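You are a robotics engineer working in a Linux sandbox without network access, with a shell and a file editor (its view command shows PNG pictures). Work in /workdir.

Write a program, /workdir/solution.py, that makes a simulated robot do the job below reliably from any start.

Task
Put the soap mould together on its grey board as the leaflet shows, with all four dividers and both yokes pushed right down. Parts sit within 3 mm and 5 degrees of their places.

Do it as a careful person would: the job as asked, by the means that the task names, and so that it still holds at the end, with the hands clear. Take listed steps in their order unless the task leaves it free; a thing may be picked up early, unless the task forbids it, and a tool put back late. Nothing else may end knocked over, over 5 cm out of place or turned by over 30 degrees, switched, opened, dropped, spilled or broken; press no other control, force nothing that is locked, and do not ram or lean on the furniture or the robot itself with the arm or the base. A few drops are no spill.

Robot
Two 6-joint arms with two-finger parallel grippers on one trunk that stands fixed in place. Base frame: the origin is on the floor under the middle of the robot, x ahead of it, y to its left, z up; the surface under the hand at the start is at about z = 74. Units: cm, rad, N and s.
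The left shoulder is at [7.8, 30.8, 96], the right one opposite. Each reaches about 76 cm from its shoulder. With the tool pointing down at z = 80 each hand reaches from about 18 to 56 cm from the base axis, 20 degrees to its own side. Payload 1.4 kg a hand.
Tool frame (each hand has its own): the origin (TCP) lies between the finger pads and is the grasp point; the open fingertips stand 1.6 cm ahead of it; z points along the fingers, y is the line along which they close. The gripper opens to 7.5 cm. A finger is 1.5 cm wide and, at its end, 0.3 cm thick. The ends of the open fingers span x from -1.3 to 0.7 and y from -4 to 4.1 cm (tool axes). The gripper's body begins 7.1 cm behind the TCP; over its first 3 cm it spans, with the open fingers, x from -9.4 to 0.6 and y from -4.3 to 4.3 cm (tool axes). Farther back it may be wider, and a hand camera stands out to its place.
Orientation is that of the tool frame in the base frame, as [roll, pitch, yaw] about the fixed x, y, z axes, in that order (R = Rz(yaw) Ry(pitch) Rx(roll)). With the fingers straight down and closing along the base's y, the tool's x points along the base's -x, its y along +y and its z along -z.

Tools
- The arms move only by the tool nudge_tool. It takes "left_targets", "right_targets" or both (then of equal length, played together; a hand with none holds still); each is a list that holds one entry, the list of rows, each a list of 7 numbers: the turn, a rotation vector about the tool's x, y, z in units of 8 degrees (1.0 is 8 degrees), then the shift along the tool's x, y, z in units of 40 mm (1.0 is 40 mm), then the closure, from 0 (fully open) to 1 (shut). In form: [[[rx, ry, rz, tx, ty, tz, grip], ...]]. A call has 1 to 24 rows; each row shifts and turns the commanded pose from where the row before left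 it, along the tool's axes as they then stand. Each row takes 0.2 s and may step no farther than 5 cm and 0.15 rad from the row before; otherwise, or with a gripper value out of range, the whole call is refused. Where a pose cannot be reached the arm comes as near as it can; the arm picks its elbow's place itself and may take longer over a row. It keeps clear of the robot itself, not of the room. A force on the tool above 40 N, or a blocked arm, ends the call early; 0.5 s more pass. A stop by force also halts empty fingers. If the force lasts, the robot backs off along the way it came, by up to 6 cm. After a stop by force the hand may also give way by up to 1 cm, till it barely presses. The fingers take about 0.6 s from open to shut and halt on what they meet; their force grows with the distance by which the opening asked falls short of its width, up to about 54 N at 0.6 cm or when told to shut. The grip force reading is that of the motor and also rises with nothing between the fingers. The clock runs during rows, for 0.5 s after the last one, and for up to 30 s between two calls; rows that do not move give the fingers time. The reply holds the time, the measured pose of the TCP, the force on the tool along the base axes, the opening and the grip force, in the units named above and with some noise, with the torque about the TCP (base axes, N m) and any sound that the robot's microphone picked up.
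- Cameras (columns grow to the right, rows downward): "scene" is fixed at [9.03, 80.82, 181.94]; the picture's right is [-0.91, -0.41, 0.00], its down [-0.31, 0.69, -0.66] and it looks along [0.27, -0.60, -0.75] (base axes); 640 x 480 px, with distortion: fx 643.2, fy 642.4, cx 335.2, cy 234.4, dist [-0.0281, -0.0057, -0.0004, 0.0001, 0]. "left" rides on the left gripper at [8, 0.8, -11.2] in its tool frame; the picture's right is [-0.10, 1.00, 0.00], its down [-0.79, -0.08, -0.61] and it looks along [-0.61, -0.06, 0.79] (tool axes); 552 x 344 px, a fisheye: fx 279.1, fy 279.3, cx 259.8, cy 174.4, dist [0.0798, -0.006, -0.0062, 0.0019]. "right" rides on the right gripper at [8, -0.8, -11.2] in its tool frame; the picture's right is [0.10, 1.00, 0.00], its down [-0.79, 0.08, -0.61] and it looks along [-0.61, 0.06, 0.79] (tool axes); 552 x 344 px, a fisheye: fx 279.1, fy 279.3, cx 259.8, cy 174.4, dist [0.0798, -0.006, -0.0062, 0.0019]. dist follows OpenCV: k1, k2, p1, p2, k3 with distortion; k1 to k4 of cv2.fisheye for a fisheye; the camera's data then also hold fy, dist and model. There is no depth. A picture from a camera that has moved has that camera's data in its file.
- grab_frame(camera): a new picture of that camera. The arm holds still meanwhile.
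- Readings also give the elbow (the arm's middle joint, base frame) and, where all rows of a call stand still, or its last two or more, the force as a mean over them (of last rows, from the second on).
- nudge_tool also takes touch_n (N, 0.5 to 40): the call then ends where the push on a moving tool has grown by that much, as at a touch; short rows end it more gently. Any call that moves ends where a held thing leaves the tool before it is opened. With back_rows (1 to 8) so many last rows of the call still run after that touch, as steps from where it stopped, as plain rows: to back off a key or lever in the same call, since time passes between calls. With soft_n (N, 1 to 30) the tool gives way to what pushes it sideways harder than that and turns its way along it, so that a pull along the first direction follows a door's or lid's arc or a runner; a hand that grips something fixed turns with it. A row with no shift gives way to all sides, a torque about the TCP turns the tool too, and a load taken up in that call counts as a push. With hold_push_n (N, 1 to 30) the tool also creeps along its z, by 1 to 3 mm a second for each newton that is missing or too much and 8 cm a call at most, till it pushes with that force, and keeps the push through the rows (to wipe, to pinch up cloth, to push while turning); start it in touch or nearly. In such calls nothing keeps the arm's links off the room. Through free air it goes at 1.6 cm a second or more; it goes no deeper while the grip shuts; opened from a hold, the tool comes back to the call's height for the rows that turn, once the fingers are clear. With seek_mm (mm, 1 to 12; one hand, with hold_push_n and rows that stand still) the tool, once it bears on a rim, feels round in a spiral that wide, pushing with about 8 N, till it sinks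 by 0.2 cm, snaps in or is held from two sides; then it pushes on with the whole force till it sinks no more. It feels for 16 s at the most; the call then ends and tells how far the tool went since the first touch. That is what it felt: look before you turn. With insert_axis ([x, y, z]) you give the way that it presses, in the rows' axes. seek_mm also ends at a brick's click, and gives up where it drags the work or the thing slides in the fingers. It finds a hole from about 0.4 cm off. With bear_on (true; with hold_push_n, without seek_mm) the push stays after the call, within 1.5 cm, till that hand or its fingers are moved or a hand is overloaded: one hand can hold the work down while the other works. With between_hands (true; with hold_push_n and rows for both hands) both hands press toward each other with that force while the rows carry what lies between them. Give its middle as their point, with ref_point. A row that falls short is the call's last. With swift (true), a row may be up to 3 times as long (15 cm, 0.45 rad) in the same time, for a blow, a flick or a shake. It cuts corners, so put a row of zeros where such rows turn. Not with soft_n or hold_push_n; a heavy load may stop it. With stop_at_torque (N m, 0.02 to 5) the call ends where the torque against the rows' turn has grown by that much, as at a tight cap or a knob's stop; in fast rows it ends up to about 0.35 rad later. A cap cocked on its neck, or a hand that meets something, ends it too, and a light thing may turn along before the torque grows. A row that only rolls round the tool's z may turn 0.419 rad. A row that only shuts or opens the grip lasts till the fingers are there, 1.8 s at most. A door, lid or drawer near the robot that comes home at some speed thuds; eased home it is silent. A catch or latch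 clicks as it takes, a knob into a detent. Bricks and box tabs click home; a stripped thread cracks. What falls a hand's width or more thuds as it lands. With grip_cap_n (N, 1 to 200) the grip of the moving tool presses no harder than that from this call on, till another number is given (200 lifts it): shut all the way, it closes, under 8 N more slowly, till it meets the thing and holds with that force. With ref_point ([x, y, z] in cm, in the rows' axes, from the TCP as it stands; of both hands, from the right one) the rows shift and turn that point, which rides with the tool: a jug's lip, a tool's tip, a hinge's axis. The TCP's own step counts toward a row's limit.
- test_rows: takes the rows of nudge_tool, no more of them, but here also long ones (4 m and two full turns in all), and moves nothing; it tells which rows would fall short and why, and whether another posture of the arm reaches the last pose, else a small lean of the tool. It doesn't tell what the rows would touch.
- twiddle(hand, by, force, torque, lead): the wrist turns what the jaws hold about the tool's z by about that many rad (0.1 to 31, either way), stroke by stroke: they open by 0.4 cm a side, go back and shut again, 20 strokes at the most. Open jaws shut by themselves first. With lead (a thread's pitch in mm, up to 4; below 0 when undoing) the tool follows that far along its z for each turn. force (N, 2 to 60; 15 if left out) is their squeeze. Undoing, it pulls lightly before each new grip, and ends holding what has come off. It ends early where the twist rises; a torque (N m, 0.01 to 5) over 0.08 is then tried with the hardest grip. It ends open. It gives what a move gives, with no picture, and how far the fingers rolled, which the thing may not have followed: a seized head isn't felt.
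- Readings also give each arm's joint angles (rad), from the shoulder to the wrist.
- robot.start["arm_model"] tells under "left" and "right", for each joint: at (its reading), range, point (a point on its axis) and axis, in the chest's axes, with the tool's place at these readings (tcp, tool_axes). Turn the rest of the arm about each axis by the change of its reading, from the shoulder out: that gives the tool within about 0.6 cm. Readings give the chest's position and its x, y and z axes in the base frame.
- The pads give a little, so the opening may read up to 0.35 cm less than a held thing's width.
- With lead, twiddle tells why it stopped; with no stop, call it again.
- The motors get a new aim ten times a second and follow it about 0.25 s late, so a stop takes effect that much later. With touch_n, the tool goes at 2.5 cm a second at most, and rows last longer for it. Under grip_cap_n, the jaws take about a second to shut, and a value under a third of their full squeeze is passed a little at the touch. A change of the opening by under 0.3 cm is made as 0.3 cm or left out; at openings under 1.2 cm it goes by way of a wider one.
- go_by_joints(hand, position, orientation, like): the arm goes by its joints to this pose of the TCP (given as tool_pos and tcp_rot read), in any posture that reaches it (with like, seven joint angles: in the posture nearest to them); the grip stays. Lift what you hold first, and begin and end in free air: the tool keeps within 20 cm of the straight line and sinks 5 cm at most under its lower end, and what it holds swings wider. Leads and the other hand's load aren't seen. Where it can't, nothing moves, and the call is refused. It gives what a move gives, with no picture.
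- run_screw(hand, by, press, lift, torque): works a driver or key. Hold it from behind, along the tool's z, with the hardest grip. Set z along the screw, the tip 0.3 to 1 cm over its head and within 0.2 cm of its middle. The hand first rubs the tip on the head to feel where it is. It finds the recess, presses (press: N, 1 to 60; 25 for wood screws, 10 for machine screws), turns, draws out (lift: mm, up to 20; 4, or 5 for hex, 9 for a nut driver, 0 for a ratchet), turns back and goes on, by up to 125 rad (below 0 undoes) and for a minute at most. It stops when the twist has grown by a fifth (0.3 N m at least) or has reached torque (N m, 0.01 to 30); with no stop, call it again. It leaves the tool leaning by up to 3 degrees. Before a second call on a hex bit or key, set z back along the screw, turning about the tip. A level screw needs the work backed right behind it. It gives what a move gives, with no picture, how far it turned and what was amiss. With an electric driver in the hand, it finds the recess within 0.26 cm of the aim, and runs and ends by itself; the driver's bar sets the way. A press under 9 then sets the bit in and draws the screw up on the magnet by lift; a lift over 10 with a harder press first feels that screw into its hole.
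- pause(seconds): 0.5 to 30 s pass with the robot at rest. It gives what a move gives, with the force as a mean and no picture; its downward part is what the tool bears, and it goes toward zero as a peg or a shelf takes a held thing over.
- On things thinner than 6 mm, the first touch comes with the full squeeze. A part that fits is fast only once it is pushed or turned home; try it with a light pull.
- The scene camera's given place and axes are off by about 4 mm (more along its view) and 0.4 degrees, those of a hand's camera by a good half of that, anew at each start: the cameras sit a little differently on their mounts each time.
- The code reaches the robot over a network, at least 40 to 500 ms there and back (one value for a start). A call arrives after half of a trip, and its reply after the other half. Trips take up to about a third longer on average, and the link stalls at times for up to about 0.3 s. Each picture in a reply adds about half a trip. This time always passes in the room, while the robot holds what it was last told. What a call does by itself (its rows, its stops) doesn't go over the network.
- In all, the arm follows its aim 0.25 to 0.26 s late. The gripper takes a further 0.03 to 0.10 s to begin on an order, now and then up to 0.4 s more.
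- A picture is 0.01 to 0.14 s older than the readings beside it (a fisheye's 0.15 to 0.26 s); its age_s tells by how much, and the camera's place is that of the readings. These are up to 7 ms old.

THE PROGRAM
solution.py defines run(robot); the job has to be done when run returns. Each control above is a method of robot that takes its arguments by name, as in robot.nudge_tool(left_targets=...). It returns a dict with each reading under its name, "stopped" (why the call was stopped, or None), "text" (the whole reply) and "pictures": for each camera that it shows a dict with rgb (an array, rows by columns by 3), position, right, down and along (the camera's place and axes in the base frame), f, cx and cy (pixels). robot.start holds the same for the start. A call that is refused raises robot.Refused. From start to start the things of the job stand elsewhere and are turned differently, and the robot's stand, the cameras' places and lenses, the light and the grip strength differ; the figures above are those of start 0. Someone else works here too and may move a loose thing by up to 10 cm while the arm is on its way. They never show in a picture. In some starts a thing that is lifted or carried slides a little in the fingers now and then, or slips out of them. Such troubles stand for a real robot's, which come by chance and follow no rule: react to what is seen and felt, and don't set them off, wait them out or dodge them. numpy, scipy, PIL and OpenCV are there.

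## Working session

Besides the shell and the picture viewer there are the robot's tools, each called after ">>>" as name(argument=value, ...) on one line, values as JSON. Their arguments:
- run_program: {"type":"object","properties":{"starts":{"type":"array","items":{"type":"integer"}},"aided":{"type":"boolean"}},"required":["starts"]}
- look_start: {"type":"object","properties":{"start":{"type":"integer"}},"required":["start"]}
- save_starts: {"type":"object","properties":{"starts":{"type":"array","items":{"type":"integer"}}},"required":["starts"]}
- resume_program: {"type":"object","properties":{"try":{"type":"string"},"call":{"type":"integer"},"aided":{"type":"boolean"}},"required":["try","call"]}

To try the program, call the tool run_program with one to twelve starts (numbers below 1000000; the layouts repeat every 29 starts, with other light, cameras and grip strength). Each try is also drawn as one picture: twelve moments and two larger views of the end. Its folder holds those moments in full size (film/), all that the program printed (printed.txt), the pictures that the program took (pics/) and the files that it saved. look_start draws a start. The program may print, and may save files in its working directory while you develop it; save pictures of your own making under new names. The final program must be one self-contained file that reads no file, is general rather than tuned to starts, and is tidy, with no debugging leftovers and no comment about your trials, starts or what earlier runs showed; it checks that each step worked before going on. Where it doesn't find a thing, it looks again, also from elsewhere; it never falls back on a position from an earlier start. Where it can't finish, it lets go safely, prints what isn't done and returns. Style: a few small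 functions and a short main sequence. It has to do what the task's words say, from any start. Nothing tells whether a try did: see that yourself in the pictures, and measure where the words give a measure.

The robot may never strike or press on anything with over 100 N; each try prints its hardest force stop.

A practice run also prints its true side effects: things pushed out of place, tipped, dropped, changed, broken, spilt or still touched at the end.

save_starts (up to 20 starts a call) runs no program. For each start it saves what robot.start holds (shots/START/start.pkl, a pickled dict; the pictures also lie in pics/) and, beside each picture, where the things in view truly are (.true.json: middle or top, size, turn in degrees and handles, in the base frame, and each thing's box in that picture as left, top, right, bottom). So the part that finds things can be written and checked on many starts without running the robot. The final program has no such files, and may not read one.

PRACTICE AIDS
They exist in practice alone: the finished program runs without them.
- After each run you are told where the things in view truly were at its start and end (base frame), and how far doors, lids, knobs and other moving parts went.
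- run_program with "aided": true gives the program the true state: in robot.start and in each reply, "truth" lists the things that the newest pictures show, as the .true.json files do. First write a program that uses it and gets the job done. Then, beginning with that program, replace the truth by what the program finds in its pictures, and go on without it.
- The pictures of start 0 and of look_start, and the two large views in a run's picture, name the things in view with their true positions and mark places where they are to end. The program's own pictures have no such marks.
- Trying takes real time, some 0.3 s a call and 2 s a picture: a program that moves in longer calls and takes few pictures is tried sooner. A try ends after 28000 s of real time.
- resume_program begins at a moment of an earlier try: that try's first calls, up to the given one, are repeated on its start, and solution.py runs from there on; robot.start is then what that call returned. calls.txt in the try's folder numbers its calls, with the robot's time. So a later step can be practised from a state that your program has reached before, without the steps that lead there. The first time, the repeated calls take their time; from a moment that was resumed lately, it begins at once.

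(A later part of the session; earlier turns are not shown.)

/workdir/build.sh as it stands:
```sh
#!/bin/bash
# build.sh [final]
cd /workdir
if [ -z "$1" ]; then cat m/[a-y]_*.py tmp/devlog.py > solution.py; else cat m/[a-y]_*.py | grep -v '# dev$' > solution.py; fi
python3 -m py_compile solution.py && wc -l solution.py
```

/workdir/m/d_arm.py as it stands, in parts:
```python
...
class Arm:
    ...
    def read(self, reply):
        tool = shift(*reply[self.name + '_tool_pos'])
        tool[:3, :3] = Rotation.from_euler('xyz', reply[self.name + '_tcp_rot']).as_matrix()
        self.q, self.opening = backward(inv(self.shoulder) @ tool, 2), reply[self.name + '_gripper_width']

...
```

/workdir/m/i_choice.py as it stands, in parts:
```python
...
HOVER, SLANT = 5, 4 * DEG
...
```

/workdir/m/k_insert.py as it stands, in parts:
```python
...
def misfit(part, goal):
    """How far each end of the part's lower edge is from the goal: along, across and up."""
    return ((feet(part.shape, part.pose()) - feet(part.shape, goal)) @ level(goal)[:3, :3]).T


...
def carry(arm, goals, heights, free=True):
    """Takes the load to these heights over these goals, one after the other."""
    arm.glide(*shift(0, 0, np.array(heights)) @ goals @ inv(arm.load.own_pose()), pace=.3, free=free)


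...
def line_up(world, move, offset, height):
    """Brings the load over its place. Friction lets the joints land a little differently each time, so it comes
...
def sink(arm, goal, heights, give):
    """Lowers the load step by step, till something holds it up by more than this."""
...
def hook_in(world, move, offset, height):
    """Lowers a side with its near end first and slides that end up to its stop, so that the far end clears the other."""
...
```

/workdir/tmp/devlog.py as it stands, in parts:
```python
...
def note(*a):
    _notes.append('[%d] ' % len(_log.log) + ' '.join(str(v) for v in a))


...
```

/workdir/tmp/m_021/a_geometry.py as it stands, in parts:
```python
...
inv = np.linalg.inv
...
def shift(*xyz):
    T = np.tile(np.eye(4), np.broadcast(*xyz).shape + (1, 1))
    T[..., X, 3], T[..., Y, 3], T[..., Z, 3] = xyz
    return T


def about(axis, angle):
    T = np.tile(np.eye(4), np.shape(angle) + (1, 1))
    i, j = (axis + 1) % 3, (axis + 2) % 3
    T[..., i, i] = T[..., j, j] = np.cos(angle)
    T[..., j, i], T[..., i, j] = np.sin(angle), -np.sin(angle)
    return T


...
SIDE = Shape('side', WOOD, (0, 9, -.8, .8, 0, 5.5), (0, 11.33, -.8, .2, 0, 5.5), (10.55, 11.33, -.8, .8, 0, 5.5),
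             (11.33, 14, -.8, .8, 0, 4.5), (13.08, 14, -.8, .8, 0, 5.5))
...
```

```bash
cd /workdir; cat m/j_pick.py m/k_insert.py m/l_main.py; cat tmp/devlog.py
```

```text
# ---------------------------------------------------------------- picking up

IN_HAND = spread((.2, .05, .12), (.5, 1.5, .5))
CREEP = spread((.015, .003, .015), (.02, .4, .02))
SLID = spread((.25, .01, .5), (.1, 5, .1))
SLIDES = np.array([(0, 0, 0)] + list(product(np.arange(-4, 5) / 10, np.arange(-15, 4) / 10, np.arange(-20, 21) * .7 * DEG)))


def rate_slides(world, picture, part):
    """Ways in which the held part may have slid, and how much better each explains the picture than no slide."""
    things, eye, own = world.board + world.parts, inv(picture.pose), part.own_pose()
    slides = np.c_[SLIDES[:, :2] @ own[:3, ::2].T, np.outer(SLIDES[:, 2], (0, 1, 0))]
    edges = Edges(picture, [(t.shape, eye @ t.pose()) for t in things], [things.index(part)])
    if edges.crisp.sum() < 4:
        return slides, np.zeros(len(slides))
    tensor = edge_tensor(cv2.GaussianBlur(picture.rgb, (0, 0), .8))
    tensor /= cv2.dilate(tensor[..., 0] + tensor[..., 1], np.ones((5, 5)))[..., None] + 8**2
    uv = picture.pixels(put(eye @ part.holder.tool() @ twist(slides) @ own, edges.points[edges.crisp]))
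    (nx, ny), weight = edges.normal[edges.crisp].T, edges.weight[edges.crisp]
    crosswise = abs(ny) > .7
    weight /= np.where(crosswise, max(weight @ crosswise, 8), 2 * max(weight @ ~crosswise, 8))
    support = (sample(tensor, uv) * np.c_[nx * nx, ny * ny, 2 * nx * ny]).sum(-1) @ weight
    return slides, support - support[0] - .03 * length(slides / SLID)**2


def refit_load(world, picture, part, slides):
    """Fits the held part anew from each of these slides, and keeps the fit that matches best."""
    part.loosen(SLID)
    known, trials = world.belief.x, []
    for slide in slides:
        world.belief.x = known.copy()
        world.belief.x[part.at] += slide
        world.learn(picture, 6, 0)
        trials.append((part.match - .1 * length(slide[:3]), world.belief.x))
    world.belief.x = max(trials, key=lambda trial: trial[0])[1]
    world.learn(picture, 3)
    note('  SLID', (world.belief.x - known)[part.at] / spread(1, 1), len(slides), part.shown, round(part.match, 2))  # dev


def watch_load(world, arm, touching=False):
    """Finds out how the part now sits in the fingers. In free air, a slide has to show against two backgrounds."""
    part, support = arm.load, 0
    part.loosen(CREEP * (3 if touching else 1))
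    for other in world.parts:
        other.loosen(SEATED / 3 * (other.seat is not None))
    for needed in (.3,) if touching else (.2, .4):
        if needed == .4:
            arm.rise(1.5)
        picture = arm.picture()
        world.learn(picture, 12)
        slides, rating = rate_slides(world, picture, part)
        support, lost = support + rating, part.shown > 25 and part.match < .5
        note('  load', part.shown, round(part.match, 2), 'open', arm.opening, untwist(part.own_pose() @ inv(part.origin)) / spread(1, 1), round(rating.max(), 2))  # dev
        if support.max() < needed and not lost:
            return
    drops = np.outer((.4, .9, 1.4, 1.9, 2.5) if lost else (), np.r_[-part.own_pose()[:3, Z], 0, 0, 0])
    refit_load(world, picture, part, [slides[support.argmax()], *drops])
    if part.shown > 25 and part.match < .33:
        raise Trouble(f'the {part.shape.name} has slid too far in the fingers')


def check_view(world, arm, sure):
    """Takes a picture with an empty hand, and forgets the loose parts that are not where they should be."""
    for part in world.parts:
        part.loosen(standing(part.shape) / (2 if part is sure else 10) if part.seat is None else SEATED / 2)
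    world.learn(arm.picture(), 20)
    gone = [p for p in world.parts if p.seat is None and (p.match < .4 if p is sure else p.match < .1 and p.shown > 60)]
    for part in gone:
        note('  GONE', part.shape.name, part.shown, part.match)  # dev
        world.forget(part)
    if gone:
        raise Trouble(f'the {gone[0].shape.name} is not where it was')


def pick(world, move):
    part, arm = move.part, move.arm
    arm.gap = move.gap
    grip = part.pose() @ tipped(move.grasp, move.tip)
    call_up(world, arm, arm.joints(shift(0, 0, HOVER) @ grip))
    for _ in range(3):
        check_view(world, arm, part)
        note('  seen', part.shown, round(part.match, 2), untwist(inv(grip) @ part.pose() @ tipped(move.grasp, move.tip)) / spread(1, 1))  # dev
        grip = part.pose() @ tipped(move.grasp, move.tip)
        if length((arm.tool() - grip)[:2, 3]) < .4:
            break
        arm.glide(shift(0, 0, HOVER) @ grip)
    arm.glide(grip, free=False)
    note('  down', untwist(inv(grip) @ arm.tool()) / spread(1, 1))  # dev
    if (arm.tool() - grip)[Z, 3] < .8:
        arm.set_gap(0)
    if abs(arm.opening + .07 - 2 * part.shape.half_width) > .2:
        arm.set_gap(move.gap)
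        arm.rise(HOVER)
        raise Trouble(f'the fingers did not get hold of the {part.shape.name}')
    off = untwist(inv(grip) @ arm.tool()) * (1, 0, 1, 0, 1, 0)
    part.reset(inv(move.grasp @ twist(off)), IN_HAND, arm)
    arm.load, part.seat = part, None
    arm.rise(5.5)
    watch_load(world, arm)


# ---------------------------------------------------------------- putting in

SEATED = spread((.06, .06, .03), (.8, .2, .3))
LET_GO = spread((.1, .1, .25), (2, 1, .7))
INSPECTION = [(0, -3, 0), (5, 0, 40), (-5, 0, -40)]
SEARCH = [(0, 0), (0, 0), (0, 0), (0, .05), (0, -.05), (.08, 0), (-.08, 0), (0, .1), (0, -.1), (0, 0), (.17, 0), (-.17, 0)]


def feet(shape, pose):
    """Both ends of a part's lower edge."""
    return put(pose, np.outer((-1, 1), (shape.half_length, 0, 0)))


def level(pose):
    return flat(*pose[:2, 3], heading(pose), pose[Z, 3])


def misfit(part, goal):
    """How far each end of the part's lower edge is from the goal: along, across and up."""
    return ((feet(part.shape, part.pose()) - feet(part.shape, goal)) @ level(goal)[:3, :3]).T


def place_of(world, move):
    """The move's goal, shifted and turned as the parts that take this one really sit."""
    shape = move.part.shape
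    takers = [p for p in world.parts if p.shape is RECEIVERS[shape] and p.seat is not None]
    if not takers:
        return move.goal
    ends = []
    for end in feet(shape, shift(0, 0, LEDGES[shape][0]) @ move.goal):
        taker = min(takers, key=lambda p: length(p.seat[:3, 3] - end))
        ends.append(put(taker.pose() @ inv(taker.seat), end[None])[0])
    (x, y, _), (dx, dy, _) = np.mean(ends, 0), ends[1] - ends[0]
    return flat(x, y, np.arctan2(dy, dx), move.goal[Z, 3])


def carry(arm, goals, heights, free=True):
    """Takes the load to these heights over these goals, one after the other."""
    arm.glide(*shift(0, 0, np.array(heights)) @ goals @ inv(arm.load.own_pose()), pace=.3, free=free)


def lined_up(part, goal, height):
    along, across, up = misfit(part, goal)
    leeway = 2 if part.shape is SIDE else 1
    return abs(along.mean()) < .08 * leeway and abs(across).max() < .05 and abs(up - height).max() < .25 * leeway


def line_up(world, move, offset, height):
    """Brings the load over its place. Friction lets the joints land a little differently each time, so it comes
    down anew till the readings, and then a picture, show it in line."""
    for _ in range(3):
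        goal = place_of(world, move) @ offset
        for _ in range(4):
            carry(move.arm, goal, [height + .5, height])
            note('    miss', misfit(move.part, goal).ravel()[1:] * 10)  # dev
            if lined_up(move.part, goal, height):
                break
        watch_load(world, move.arm)
        goal = place_of(world, move) @ offset
        note('    SEEN', misfit(move.part, goal).ravel()[1:] * 10)  # dev
        if lined_up(move.part, goal, height):
            break
    return goal


def sink(arm, goal, heights, give):
    """Lowers the load step by step, till something holds it up by more than this."""
    for height in heights:
        carry(arm, goal, [height], free=False)
        note('  sink', round(height, 2), misfit(arm.load, goal).ravel()[1:] * 10)  # dev
        if misfit(arm.load, goal)[Z].mean() > height + give:
            break


def hook_in(world, move, offset, height):
    """Lowers a side with its near end first and slides that end up to its stop, so that the far end clears the other."""
    near = np.sign(move.grasp[X, 3])
    corner = shift(near * SIDE.half_length, 0, 0)
    slant = shift(-.5 * near, 0, 0) @ corner @ about(Y, near * SLANT) @ inv(corner)
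    start = line_up(world, move, offset @ slant, height)
    goal = start @ inv(slant) @ shift(.17 * near, 0, 0)
    carry(move.arm, np.array([start, start @ shift(.8 * near, 0, 0), goal]), [.45, .5, .5], free=False)
    note('  hook', misfit(move.part, goal).ravel()[1:] * 10)  # dev
    return goal


def is_past(part, goal, ledge):
    return misfit(part, goal)[Z].max() < ledge - (.55 if part.shape is SIDE else .68)


def pass_ledge(world, move, ledge):
    """Dips the load past a ledge; where it catches, lifts it and tries again, later a little aside."""
    part, arm, height = move.part, move.arm, ledge + .35 + .02 * move.part.shape.half_length
    for along, across in SEARCH:
        goal = (hook_in if part.shape is SIDE else line_up)(world, move, shift(along, across, 0), height)
        sink(arm, goal, (ledge - .65, ledge - 1.3) if part.shape is not SIDE else (.1, -.4), .45)
        watch_load(world, arm, touching=True)
        note('  DIP', ledge, misfit(part, place_of(world, move)).ravel()[1:] * 10, along, across)  # dev
        if is_past(part, goal, ledge):
            return
        arm.rise(max(.3, height + .15 - misfit(part, goal)[Z].min()))
    raise Trouble(f'the {part.shape.name} does not go in')


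def let_go(world, arm, play, pose, seat=None):
    part, arm.load = arm.load, None
    part.reset(pose, LET_GO)
    part.seat = seat
    arm.set_gap(2 * part.shape.half_width + play)
    arm.rise(HOVER)
    check_view(world, arm, part)
    for p in world.parts:  # dev
        if p.seat is not None: note('  LEFT', p.shape.name, p.shown, round(p.match, 2), untwist(inv(p.seat) @ p.pose()) / spread(.1, 1))  # dev


def at_home(part):
    return abs(misfit(part, part.seat)).max() < .3


def confirm(world, parts):
    """Looks at these parts from several sides. One that is not right down in its seat counts as loose again."""
    pictures, unseen = look_round(world, INSPECTION), parts
    for reach, caught in (3, 0), (12, 0), (12, 1):
        if unseen:
            for part in unseen:
                part.reset(shift(0, 0, caught * LEDGES[part.shape][-1]) @ part.seat, LET_GO)
            examine(world, pictures, unseen, reach, .03)
            shares = examine(world, pictures, unseen, 3, 1)
            for p, share in zip(unseen, shares): note('  CONFIRM', p.shape.name, round(share, 2), misfit(p, p.seat).ravel()[1:] * 10)  # dev
            unseen = [part for part, share in zip(unseen, shares) if share < .5]
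    for part in reversed(parts):
        if part in unseen:
            world.forget(part)
            raise Trouble(f'the {part.shape.name} is not seen in its place')
        if not at_home(part):
            part.seat = None
            raise Trouble(f'the {part.shape.name} is not right down in its place')


def insert(world, move):
    part, arm, ledges = move.part, move.arm, LEDGES[move.part.shape]
    travel(world, arm, arm.joints(shift(0, 0, ledges[0] + 1.7) @ move.goal @ inv(part.own_pose())))
    watch_load(world, arm)
    for ledge in ledges:
        if not is_past(part, move.goal, ledge):
            pass_ledge(world, move, ledge)
    sink(arm, place_of(world, move), np.arange(-.7, ledges[-1] - 1.3, 1.3)[::-1], 1.2)
    note('  DOWN', misfit(part, move.goal).ravel()[1:] * 10)  # dev
    let_go(world, arm, HOLDS[part.shape][2], move.seat, move.seat)
    if part.match < .4 or not at_home(part):
        confirm(world, [part])


def set_down(world, arm, goal):
    travel(world, arm, arm.joints(shift(0, 0, 3) @ goal @ inv(arm.load.own_pose())))
    watch_load(world, arm)
    sink(arm, goal, (1, .3, -.3), .45)
    let_go(world, arm, 2, level(arm.load.pose()))
# ---------------------------------------------------------------- the job

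def free_hand(world, arm, origin):
    """After trouble, puts a part that is still held back where it came from, or else down where it is."""
    part = arm.load
    arm.read(arm.robot.pause(seconds=.7))
    note('DROPPED' if arm.opening < .15 else 'BACK', part.pose()[:3, 3], arm.opening)  # dev
    if arm.opening > .15:
        part.reset(part.origin @ shift(0, 0, -4), IN_HAND, arm)  # it may have slid, and hang this much lower
        with suppress(Trouble):
            arm.rise(max(0, 7 - part.pose()[Z, 3]))
            travel(world, arm, arm.joints(shift(0, 0, 1.5) @ origin @ inv(part.own_pose())))
        with suppress(Trouble):
            sink(arm, level(part.pose()), -np.arange(1, 30), 1)
    with suppress(Trouble):
        let_go(world, arm, 2, flat(*part.pose()[:2, 3], heading(part.pose()), RACK_FLOOR * (part.shape in DIVIDERS)))


def advance(world):
    """Does the next step of the job. Tells whether the mould is complete."""
    if missing(world):
        search(world)
    shapes = [shape for shape in SEATS if free_seats(world, shape)]
    if not shapes:
        confirm(world, [p for shape in SEATS for p in world.parts if p.shape is shape])
        return True
    move = next_move(world, shapes[0])
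    note(describe(move))  # dev
    origin = move.part.pose()
    try:
        pick(world, move)
        if move.seat is None:
            set_down(world, move.arm, move.goal)
        else:
            insert(world, move)
    except Trouble:
        move.part.failures.append(move)
        if move.arm.load:
            free_hand(world, move.arm, origin)
        raise
    return False


def assemble(world):
    troubles = []
    for _ in range(40):
        try:
            if advance(world):
                return
        except Trouble as trouble:
            note('TROUBLE', trouble)  # dev
            print(f'Trying again: {trouble}.')
            troubles.append(str(trouble))
            if troubles[-3:] == 3 * troubles[-1:] and 'search' in troubles[-1] or len(troubles) > 11:
                break
    raise Trouble('still to be put in: ' + ', '.join(shape.name for shape in SEATS for _ in free_seats(world, shape)))


def run(robot):
    world = World(robot)
    try:
        take_stock(world)
        assemble(world)
        print('The mould is together.')
    except Trouble as trouble:
        print(f'Not done: {trouble}.')
    with suppress(Trouble):
        park(world, *world.arms)


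_notes = []


def note(*a):
    _notes.append('[%d] ' % len(_log.log) + ' '.join(str(v) for v in a))


def describe(m):
    g=m.grasp; lean=np.arcsin(abs(g[X,Z]))*np.sign(g[X,Z]*-g[X,X])/DEG; sh=m.part.shape
    return 'MOVE %s %s%.1f/%d%s%s%s%s c%.0f%s'%(sh.name,m.arm.name[0].upper(),sh.half_length-abs(g[X,3]),round(lean),' t%d'%round(m.tip/DEG) if m.tip else '',' shallow'*int(abs(sh.height-g[Z,3]-HOLDS[sh][1][0])/.6),' tight'*int(m.gap-2*sh.half_width-abs(m.tip/DEG)/25<1.5),' in%d'%round(-m.goal[Y,Z]/DEG) if m.goal[Y,Z] else '',m.cost,'*' if m.seat is None else '')


class _Log:
    def __init__(s, robot):
        s.robot, s.start, s.log, s.Refused = robot, robot.start, [], robot.Refused
    def __getattr__(s, name):
        def call(**k):
            r = getattr(s.robot, name)(**k)
            s.log.append((name, k, {a: ({c: {d: e for d, e in p.items() if d != 'rgb'} for c, p in b.items()} if a == 'pictures' else b) for a, b in r.items()}))
            if r.get('stopped') or 'out of reach' in r['text']: note('STOPPED', r.get('stopped'), r['text'][:300].replace('\n', ' '))
            return r
        return call


_run, _learn, _states = run, World.learn, []


def _learn2(w, picture, *a, **k):
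    before = w.belief.x.copy()
    r = _learn(w, picture, *a, **k)
    if len(w.parts) and w.heights.min() <= 0:
        _states.append(dict(call=len(_log.log), arm=picture.arm.name, ok=r, x0=before, x=w.belief.x.copy(), sd=np.sqrt(np.diag(w.belief.P)), eye=picture.pose,
                            things=[(t.shape.name, t.pose(), t.shown, t.match, bool(t.holder), t.seat) for t in w.board + w.parts]))
    return r


World.learn = _learn2


def run(robot):
    import pickle, traceback, time
    global _log
    np.set_printoptions(precision=2, suppress=True, linewidth=170)
    _log = _Log(robot); t = time.process_time()
    try:
        _run(_log)
    except Exception:
        note(traceback.format_exc()); print(traceback.format_exc()[-200:])
    print('calls', len(_log.log), 'pictures', sum(c[0] == 'grab_frame' for c in _log.log), 'cpu', round(time.process_time() - t), 'MB', __import__('resource').getrusage(0).ru_maxrss // 1024)
    pickle.dump((robot.start, _log.log), open('log.pkl', 'wb'))
    pickle.dump(_states, open('states.pkl', 'wb'))
    open('notes.txt', 'w').write('\n'.join(_notes) + '\n')
```

```bash
cd /workdir; cat tmp/t40.py; cat tmp/t41.py; python3 tmp/t41.py 022 | head -60; ls runs | tail -15
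```

```text
exec(open('/workdir/tmp/lib.py').read())
import re
run=sys.argv[1]; a,b=map(int,sys.argv[2:4]); s0=int(run.split('start')[1])
st,L=pickle.load(open(f'/workdir/runs/{run}/log.pkl','rb')); B=inv(true_board(s0))
T={i:(aims,q) for i,n,h,aims,q,r in track(run)}
for l in open(f'/workdir/runs/{run}/notes.txt'):
    m=re.match(r'\[(\d+)\] +(\w+) (.*)',l)
    if not m or not a<=int(m[1])<=b or m[2] not in sys.argv[4].split(','): continue
    c=int(m[1]); n,k,r=L[c-1]; x=''
    if n=='grab_frame':
        u=min([u for u in r['truth'] if 'side' in u['name']] or [None],key=lambda u:u and abs(put(B,np.array([u['centre']]))[0][0])+abs(put(B,np.array([u['centre']]))[0][1]-float(sys.argv[5] if len(sys.argv)>5 else 7)))
        if u: x='true %s low %.1f span %.1f'%(put(B,np.array([u['centre']]))[0]-(0,0,4.15),u['foot_top_z'][0]-75.4,np.diff(u['foot_top_z'])[0])
    elif c in T: x='q %s miss %s'%((T[c][1]/DEG).round(0),(T[c][1]-T[c][0][-1])/DEG)
    print(l.strip()[:75],x)
exec(open('/workdir/tmp/lib.py').read())
import re
for d in sorted(sum((glob.glob(f'runs/{a}_start*') for a in sys.argv[1:]),[])):
    run=d.split('/')[1]; cur=None; out=[]
    try: N=open(d+'/notes.txt').readlines()
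    except: continue
    for l in N:
        m=re.match(r'\[(\d+)\] +(\w+) (.*)',l)
        if not m: continue
        if m[2]=='MOVE':
            cur=[m[3].split(' c')[0][5:],0,[]] if m[3].startswith('side') else None
            if cur: out.append(cur)
        if cur and m[2]=='DIP': cur[1]+=1
        if cur and m[2]=='load':
            v=np.array(re.findall(r'-?\d+\.\d*(?:e[-+]\d+)?',m[3][m[3].find('['):m[3].find(']')]),float); cur[2].append(v[4])
    print(run,' | '.join('%s d%d %s'%(a,b,np.round(c[:4]+c[-1:],1)) for a,b,c in out))
022_start30 L6.0/35 in5 d1 [0.4 0.4 0.4 0.5 2.7] | R9.0/25 d1 [-0.6 -0.7 -0.9 -0.9 -0.9]
022_start31 L9.0/30 d1 [0.3 0.3 0.2 0.2 0.3] | L9.0/5 d1 [0.2 0.2 0.4 0.5 0.3]
022_start42 L6.0/40 shallow tight in5 d1 [0.4 0.3 0.3 0.3 0.4] | L9.0/15 d5 [-0.1 -0.  -0.1 -0.2 -0.6]
022_start55 L7.5/0 d1 [-0.3 -0.3 -0.4 -0.3 -0.2] | R9.0/5 d1 [0.2 0.4 0.4 0.4 0.4]
022_start58 L6.0/35 in7 d2 [0.3 0.3 0.4 0.4 0.4] | R9.0/25 t-10 d1 [-0.2 -0.2 -0.1 -0.2 -0.2]
022_start61 L9.0/20 d2 [-0.6 -0.8 -0.9 -0.9 -0.8] | L9.0/5 d1 [-0.1  0.   0.1  0.2  0.3]
022_start62 L6.0/35 in3 d2 [0.3 0.4 0.4 0.4 0.6] | L9.0/10 d5 [-0.   0.1  0.2  0.2  0.5]
022_start69 R9.0/5 t10 d1 [ 0.   0.1 -2.3 -2.3  5.4] | L9.0/0 d1 [-0.1  0.2  0.4  0.5  0.8]
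022_start74 L6.0/40 in5 d1 [0.2 0.3 0.3 0.3 0.4] | L9.0/15 d3 [ 0.1  0.4  0.2  0.1 -0.2]
022_start77 R6.0/30 in3 d1 [-0.  -0.1  0.   0.2  0.3] | L9.0/15 d1 [-0.5 -0.6 -0.5 -0.5 -0.5]
022_start85 L6.0/40 d1 [ 0.2 -0.   0.   0.   0.1] | L9.0/10 d1 [-0.3 -0.2 -0.2 -0.1 -0. ]
022_start89 L9.0/30 d1 [ 0.   0.   0.  21.  42.4] | L9.0/30 d3 [0.4 0.3 0.2 0.2 0.5] | L9.0/5 d3 [0.5 0.7 0.8 0.9 0.2]
021_start82
021_start84
021_start85
022_start30
022_start31
022_start42
022_start55
022_start58
022_start61
022_start62
022_start69
022_start74
022_start77
022_start85
022_start89
```

```bash
cd /workdir; for s in 42 62 74; do echo == $s; n=$(grep -n 'MOVE side' runs/022_start$s/notes.txt | sed -n 2p | sed 's/.*\[\([0-9]*\)\].*/\1/'); python3 tmp/t40.py 022_start$s $n $((n+130)) SEEN,hook,sink,DIP,DOWN -7 | head -34; done
```

```text
== 42
[99]     SEEN [ 1.   -1.55 -1.45 19.03 18.74] true [ 0.5  -7.    2.75] low 1.9 span 7.2
[105]     SEEN [ 0.28 -0.26  0.17 17.91 17.92] true [ 0.4  -6.9   2.65] low 1.8 span 7.2
[106]   hook [ 2.37  0.97  2.7   8.53 10.08] q [-40.  54.  65.  49. -13. -48.] miss [ 0.2  -0.87  1.27 -0.42 -0.23 -0.09]
[107]   sink 0.1 [1.87 2.45 4.47 7.24 9.64] q [-40.  55.  65.  49. -13. -48.] miss [-0.08 -1.01 -0.35  1.17  0.32  0.76]
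[109]   DIP 1.15 [ 0.83  2.18  4.14  7.5  10.65] 0 0 true [ 0.2  -6.6   0.75] low 0.8 span 5.5
[115]     SEEN [-0.5  -0.12 -0.38 15.99 16.06] true [ 0.3  -6.9   2.45] low 1.6 span 7.2
[116]   hook [ 2.37  0.16  0.73  7.79 10.52] q [-40.  54.  65.  49. -13. -48.] miss [ 0.25 -1.08  2.17 -1.11 -0.58 -0.27]
[117]   sink 0.1 [1.5  0.79 0.15 5.29 7.74] q [-40.  54.  65.  49. -13. -49.] miss [ 0.05 -1.15  0.77  0.42 -0.64  0.38]
[119]   DIP 1.15 [-0.53  1.23  1.32  5.53  8.31] 0 0 true [-0.   -6.8   0.55] low 0.5 span 5.6
[126]     SEEN [ 0.37 -0.72 -0.3  17.14 17.59] true [ 0.4  -7.    2.55] low 1.7 span 7.2
[129]     SEEN [ 0.34  0.34 -0.01 18.74 19.43] true [ 0.4  -6.9   2.75] low 1.8 span 7.3
[130]   hook [ 2.45  0.29  2.11  8.04 10.85] q [-40.  54.  66.  48. -13. -48.] miss [ 0.21 -1.19  2.28 -1.33 -0.36  0.01]
[131]   sink 0.1 [1.17 0.86 0.28 4.75 7.28] q [-40.  54.  66.  48. -13. -49.] miss [-0.07 -1.28  1.1   0.1  -0.5   0.39]
[133]   DIP 1.15 [-0.4   0.83  0.88  4.53  7.7 ] 0 0 true [-0.   -6.8   0.45] low 0.4 span 5.5
[140]     SEEN [-0.69 -0.47 -0.85 18.21 17.71] true [ 0.3  -6.9   2.55] low 1.8 span 7.0
[144]     SEEN [ 0.02  0.32  0.11 20.55 20.77] true [ 0.4  -6.9   2.85] low 2.0 span 7.1
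[145]   hook [ 1.93  0.61  0.96  8.09 10.7 ] q [-40.  54.  65.  49. -13. -49.] miss [ 0.33 -1.41  2.5  -1.16 -0.53 -0.36]
[146]   sink 0.1 [1.47 1.19 0.84 5.98 8.32] q [-40.  54.  66.  48. -13. -49.] miss [ 0.16 -1.6   1.24  0.18 -0.45  0.45]
[148]   DIP 1.15 [-0.35  1.82  1.31  5.93  8.75] 0 0.05 true [-0.   -6.8   0.55] low 0.5 span 5.6
[154]     SEEN [ 0.35 -0.91 -1.95 18.11 18.14] true [ 0.4  -7.1   2.55] low 1.8 span 7.0
[160]     SEEN [ 0.02  1.36  2.44 17.74 18.55] true [ 0.4  -6.8   2.55] low 1.7 span 7.2
[166]     SEEN [-1.39 -1.62  0.02 17.84 16.78] true [ 0.2  -7.    2.45] low 1.8 span 6.9
[167]   hook [1.99 1.08 0.25 6.97 8.3 ] q [-40.  54.  65.  49. -13. -49.] miss [ 0.34 -1.1   1.85 -0.58 -0.46 -0.51]
[168]   sink 0.1 [0.22 1.97 2.67 2.59 4.49] q [-40.  55.  66.  48. -13. -49.] miss [ 0.14 -1.11  0.72  0.47 -0.53 -0.44]
[169]   sink -0.4 [2.38 0.66 0.81 0.18 2.91] q [-40.  55.  66.  47. -13. -48.] miss [ 0.42 -1.45  0.69  0.68 -0.72 -0.23]
[171]   DIP 1.15 [0.47 0.85 1.22 0.1  3.99] 0 -0.05 true [ 0.1  -6.8   0.05] low 0.0 span 5.5
[172]   sink -0.7 [1.74 1.54 1.34 0.38 3.99] q [-40.  55.  66.  48. -13. -48.] miss [ 0.59 -1.88  1.91  1.01 -0.88 -0.51]
[172]   DOWN [1.74 1.54 1.34 0.38 3.99] q [-40.  55.  66.  48. -13. -48.] miss [ 0.59 -1.88  1.91  1.01 -0.88 -0.51]
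[195]     SEEN [-2.89 -0.16 -0.59 56.27 55.5 ] true [ 0.2  -6.8   0.05] low 0.0 span 5.5
[201]     SEEN [ 0.16  0.62  0.8  59.85 59.7 ] true [ 0.2  -6.8   0.05] low 0.0 span 5.5
[207]     SEEN [-0.27 -0.13  0.18 60.15 60.2 ] true [ 0.2  -6.8   0.05] low 0.0 span 5.5
[208]   sink 4.85 [-0.17 -1.01 -1.5  49.45 49.13] q [ 15.  54.  58.  66.   1. -17.] miss [ 0.11 -0.3  -0.58  0.67 -0.45  0.13]
[209]   sink 4.2 [ 0.22 -0.32 -0.67 44.19 44.53] q [ 15.  54.  59.  65.   1. -17.] miss [-0.35 -0.58 -0.44  0.56  0.45  0.16]
== 62
[112]     SEEN [ 1.01 -1.79 -2.97 18.08 17.83] true [ 0.5  -7.1   2.65] low 1.8 span 7.3
[118]     SEEN [-1.    0.31  0.93 18.5  18.4 ] true [ 0.3  -6.8   2.75] low 1.8 span 7.4
[121]     SEEN [-0.98  0.46  0.27 18.9  18.4 ] true [ 0.3  -6.8   2.75] low 1.8 span 7.4
[122]   hook [ 1.38 -0.    0.75  6.44  8.63] q [-43.  55.  63.  49.  -9. -45.] miss [ 0.32 -1.21  1.86 -0.46 -0.52 -0.39]
[123]   sink 0.1 [0.8  0.42 0.29 4.82 7.09] q [-43.  55.  64.  49.  -9. -45.] miss [ 0.27 -1.43  0.51  1.09 -0.61  0.35]
[125]   DIP 1.15 [-0.96  0.27  0.26  4.58  6.78] 0 0 true [-0.   -6.8   0.55] low 0.4 span 5.7
[129]     SEEN [-1.05 -0.35 -1.3  16.18 15.46] true [ 0.4  -6.9   2.45] low 1.5 span 7.3
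[135]     SEEN [ 1.52  1.36  2.06 19.15 20.42] true [ 0.6  -6.7   2.85] low 1.9 span 7.4
[141]     SEEN [-0.58 -1.08 -0.28 16.34 16.19] true [ 0.4  -6.9   2.45] low 1.6 span 7.3
[142]   hook [ 1.86  2.12  1.97  7.62 10.57] q [-43.  55.  63.  49.  -8. -45.] miss [ 0.44 -1.24  2.21 -1.06 -0.54 -0.69]
[143]   sink 0.1 [1.52 2.4  3.04 7.61 8.78] q [-43.  55.  63.  49.  -8. -45.] miss [ 0.27 -1.46  0.66  0.58 -0.   -0.42]
[145]   DIP 1.15 [-0.7   3.13  4.04  8.25  9.58] 0 0 true [-0.   -6.5   0.85] low 0.8 span 5.6
[152]     SEEN [ 2.33  1.24  0.15 20.66 22.82] true [ 0.7  -6.8   3.05] low 2.0 span 7.5
[158]     SEEN [-0.81  0.2   0.03 17.05 17.04] true [ 0.3  -6.9   2.55] low 1.6 span 7.3
[159]   hook [2.14 2.05 2.32 8.01 9.89] q [-43.  55.  63.  49.  -8. -45.] miss [ 0.5  -0.88  1.3  -0.32 -0.43 -0.74]
[160]   sink 0.1 [2.36 3.33 3.78 7.77 9.06] q [-43.  56.  63.  50.  -8. -45.] miss [ 0.35 -0.95 -0.59  1.46 -0.05 -0.07]
[162]   DIP 1.15 [-0.54  3.85  4.87  8.18  9.59] 0 0 true [ 0.1  -6.4   0.85] low 0.8 span 5.5
[169]     SEEN [ 0.04 -0.19 -0.6  18.7  18.12] true [ 0.4  -6.9   2.65] low 1.8 span 7.2
[175]     SEEN [-0.48  0.48  0.58 18.18 18.04] true [ 0.4  -6.8   2.65] low 1.8 span 7.2
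[181]     SEEN [-0.81 -0.16  0.84 19.29 18.72] true [ 0.3  -6.8   2.75] low 1.9 span 7.2
[182]   hook [ 1.93  1.97  2.59  7.97 10.98] q [-43.  55.  64.  49.  -8. -45.] miss [ 0.64 -1.07  1.75 -0.73 -0.42 -0.62]
[183]   sink 0.1 [2.53 2.86 2.38 7.31 9.76] q [-43.  55.  64.  49.  -8. -45.] miss [ 0.42 -1.33  0.31  0.72 -0.08  0.22]
[185]   DIP 1.15 [-0.6   4.21  5.3   8.13 10.02] 0 0.05 true [-0.   -6.4   0.85] low 0.7 span 5.7
[189]     SEEN [-0.2  -0.72 -1.48 16.23 15.98] true [ 0.4  -7.    2.45] low 1.5 span 7.4
[195]     SEEN [ 0.57  0.2   0.84 17.59 18.3 ] true [ 0.5  -6.9   2.65] low 1.7 span 7.4
[198]     SEEN [-0.17  0.1  -0.28 17.66 17.95] true [ 0.4  -6.9   2.65] low 1.7 span 7.4
[199]   hook [1.69 0.57 0.89 6.24 7.89] q [-43.  55.  64.  49.  -9. -45.] miss [ 0.69 -0.68  1.67 -0.56 -0.73 -0.68]
[200]   sink 0.1 [ 1.19  0.26 -0.73  0.71  1.83] q [-43.  55.  65.  48.  -8. -45.] miss [ 0.51 -0.79  1.08  0.07 -0.61 -0.08]
[201]   sink -0.4 [0.66 0.3  0.69 0.43 1.22] q [-43.  55.  64.  48.  -8. -45.] miss [ 0.28 -1.11  0.61  0.87 -0.51 -0.68]
[203]   DIP 1.15 [-1.18  0.31  0.19  0.92  1.12] 0 -0.05 true [-0.   -6.8   0.05] low 0.0 span 5.5
[204]   sink -0.7 [ 0.27 -0.61 -1.39  0.44  0.64] q [-43.  56.  64.  48.  -8. -45.] miss [ 0.59 -1.49  0.69  1.35 -0.23 -0.83]
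[204]   DOWN [ 0.27 -0.61 -1.39  0.44  0.64] q [-43.  56.  64.  48.  -8. -45.] miss [ 0.59 -1.49  0.69  1.35 -0.23 -0.83]
== 74
[100]     SEEN [ 2.08  0.94  0.07 21.41 24.41] true [ 0.7  -6.9   3.15] low 2.1 span 7.7
[105]     SEEN [ 0.95  0.28 -0.29 19.18 19.18] true [ 0.5  -6.9   2.75] low 1.8 span 7.5
[106]   hook [ 3.46  2.08  2.12  8.98 10.79] q [-41.  55.  64.  49. -12. -49.] miss [ 0.16 -0.13  0.22  0.22 -0.28 -0.42]
[107]   sink 0.1 [ 1.83  4.19  4.74  7.9  10.32] q [-40.  55.  64.  49. -12. -50.] miss [-0.12 -0.47 -1.07  1.59 -0.13  0.36]
[109]   DIP 1.15 [ 0.9   3.81  3.98  7.94 11.41] 0 0 true [ 0.2  -6.5   0.85] low 0.7 span 5.8
[116]     SEEN [-1.13 -0.72 -0.65 16.94 15.84] true [ 0.3  -6.9   2.55] low 1.6 span 7.3
[122]     SEEN [ 1.68  0.7   1.06 18.5  18.94] true [ 0.6  -6.8   2.75] low 1.8 span 7.4
[126]     SEEN [ 0.06 -0.43 -0.15 17.33 16.87] true [ 0.4  -6.9   2.55] low 1.7 span 7.3
[127]   hook [1.73 1.89 2.95 6.9  9.71] q [-41.  55.  65.  48. -12. -49.] miss [ 0.26 -0.33  0.72 -0.19 -0.28 -0.26]
[128]   sink 0.1 [2.02 1.87 2.38 6.39 9.2 ] q [-41.  55.  65.  48. -12. -49.] miss [ 0.24 -0.64 -0.74  1.49 -0.29  0.65]
[130]   DIP 1.15 [ 0.34  1.89  2.98  6.56 10.32] 0 0 true [ 0.1  -6.6   0.75] low 0.6 span 5.8
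[135]     SEEN [ 0.86 -1.04 -1.01 18.64 18.48] true [ 0.6  -7.    2.65] low 1.8 span 7.3
[141]     SEEN [ 0.82 -0.04  0.15 19.13 19.99] true [ 0.6  -6.9   2.75] low 1.8 span 7.4
[142]   hook [ 2.45  1.38  2.26  8.01 10.45] q [-41.  55.  65.  49. -12. -49.] miss [ 0.03 -0.43  0.66 -0.13 -0.2  -0.02]
[143]   sink 0.1 [0.12 0.51 0.4  2.42 3.74] q [-41.  55.  66.  48. -12. -49.] miss [-0.28 -0.64  0.3   0.63  0.06  0.68]
[144]   sink -0.4 [ 1.75  0.56 -0.32  0.72  2.59] q [-41.  55.  66.  48. -12. -49.] miss [-0.24 -0.62  0.64  1.54  0.17  0.05]
[146]   DIP 1.15 [-0.09  0.81  0.4   0.56  2.65] 0 0 true [ 0.1  -6.8   0.05] low 0.0 span 5.5
[147]   sink -0.7 [ 0.72  0.19 -0.52  1.02  1.67] q [-41.  56.  65.  48. -12. -49.] miss [ 0.07 -0.77  0.23  2.38 -0.26 -0.4 ]
[147]   DOWN [ 0.72  0.19 -0.52  1.02  1.67] q [-41.  56.  65.  48. -12. -49.] miss [ 0.07 -0.77  0.23  2.38 -0.26 -0.4 ]
[173]     SEEN [-1.93  0.35  0.85 56.32 55.81] true [ 0.2  -6.8   0.05] low 0.0 span 5.5
[179]     SEEN [ 0.76  1.03  1.88 62.17 62.72] true [ 0.2  -6.8   0.05] low 0.0 span 5.5
[185]     SEEN [-0.31 -0.4  -0.3  57.83 57.77] true [ 0.2  -6.8   0.05] low 0.0 span 5.5
[186]   sink 4.85 [ 0.63  0.16 -0.03 50.33 50.66] q [ 17.  47.  71.  54.  -4. -17.] miss [-0.17 -0.88 -0.35  0.63 -0.18  0.33]
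[187]   sink 4.2 [ 0.16  0.67  0.75 43.29 43.6 ] q [ 17.  47.  72.  53.  -4. -17.] miss [-0.18 -0.82 -0.33  0.64  0.27 -0.12]
[189]   DIP 5.5 [ 0.17 -0.01 -0.17 43.06 43.15] 0 0 true [ 0.2  -6.8   0.05] low 0.0 span 5.5
[190]   sink 3.2 [ 0.38 -0.19  0.38 31.32 31.57] q [ 17.  48.  73.  51.  -4. -17.] miss [ 0.11 -0.67 -0.14  0.28 -0.52 -0.2 ]
[191]   sink 1.9 [ 0.53  0.21 -0.26 20.43 20.64] q [ 17.  49.  74.  49.  -4. -17.] miss [-0.03 -0.79 -0.41  0.71 -0.37  0.37]
[192]   sink 0.6 [-0.56  0.03  0.43  6.3   5.87] q [ 17.  50.  75.  47.  -4. -17.] miss [-0.01 -0.58 -0.48  0.85 -0.46 -0.32]
[193]   sink -0.7 [ 0.41 -0.82 -1.16 -1.34 -1.25] q [ 17.  50.  76.  45.  -4. -17.] miss [-0.08 -1.25 -0.58  1.38 -0.4   0.35]
[193]   DOWN [ 0.66 -1.58 -1.56 -1.34 -1.25] q [ 17.  50.  76.  45.  -4. -17.] miss [-0.08 -1.25 -0.58  1.38 -0.4   0.35]
```

```bash
cd /workdir; grep -l -E 'DROPPED|left the tool' runs/*/notes.txt; for f in $(grep -l -E 'DROPPED|left the tool' runs/*/notes.txt); do echo == $f; grep -B8 -m1 -E 'STOPPED' $f | grep -E 'MOVE|STOPPED' | cut -c1-120; done; ls runs | wc -l; ls runs | cut -c1-3 | uniq -c
```

```text
runs/016_start8/notes.txt
runs/020_start35/notes.txt
runs/021_start82/notes.txt
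runs/021_start85/notes.txt
runs/022_start89/notes.txt
== runs/016_start8/notes.txt
[688] MOVE yoke R5.6/0 c3
[698] STOPPED stopped in row 8 (right hand): the held thing left the tool; the commanded pose is now the measured one t:
== runs/020_start35/notes.txt
[497] MOVE yoke R6.0/0 shallow c4
[503] STOPPED stopped in row 9 (right hand): the held thing left the tool; the commanded pose is now the measured one t:
== runs/021_start82/notes.txt
[485] MOVE yoke R6.0/10 shallow c4
[495] STOPPED stopped in row 10 (right hand): the held thing left the tool; the commanded pose is now the measured one t
== runs/021_start85/notes.txt
[57] MOVE side L6.0/40 c11
[64] STOPPED stopped in row 11 (left hand): the held thing left the tool; the commanded pose is now the measured one t: 
== runs/022_start89/notes.txt
85
      1 002
      1 004
      1 005
      1 006
      1 007
      1 008
      1 009
     12 010
      9 011
      8 012
      3 013
      2 014
      2 015
      3 016
      1 017
      1 018
      1 019
     12 020
     12 021
     12 022
```

```bash
cd /workdir; python3 - <<'E'
import re
p='m/k_insert.py'; s=open(p).read()
old=s[s.index('def hook_in'):s.index('def is_past')]
new='''def hook_in(world, move, offset, height):
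    """Lowers a side with its near end first and slides that end up to its stop and its rail, so that the rest is in line."""
    near = np.sign(move.grasp[X, 3])
    corner = shift(near * SIDE.half_length, 0, 0)
    slant = shift(-.5 * near, .1, 0) @ corner @ about(Y, near * SLANT) @ inv(corner)
    start = line_up(world, move, offset @ slant, height)
    goal = start @ inv(slant) @ shift(.17 * near, -.12, 0)
    carry(move.arm, np.array([start, start @ shift(.8 * near, -.27, 0), goal]), [.35, .4, .5], free=False)
    note('  hook', misfit(move.part, goal).ravel()[1:] * 10)  # dev
    return goal


'''
s=s.replace(old,new)
s=s.replace('''        goal = (hook_in if part.shape is SIDE else line_up)(world, move, shift(along, across, 0), height)
        sink(arm, goal, (ledge - .65, ledge - 1.3) if part.shape is not SIDE else (.1, -.4), .45)
''','''        if part.shape is SIDE:
            goal = hook_in(world, move, shift(along, across, 0), height)
            sink(arm, goal, (.1, -.4), .75)
        else:
            goal = line_up(world, move, shift(along, across, 0), height)
            sink(arm, goal, (ledge - .65, ledge - 1.3), .45)
''')
s=s.rstrip('\n')+'\n\n\n'
open(p,'w').write(s)
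p='m/h_survey.py'; s=open(p).read(); open(p,'w').write(s.rstrip('\n')+'\n\n\n')
E
./build.sh
```

```text
1478 solution.py
```

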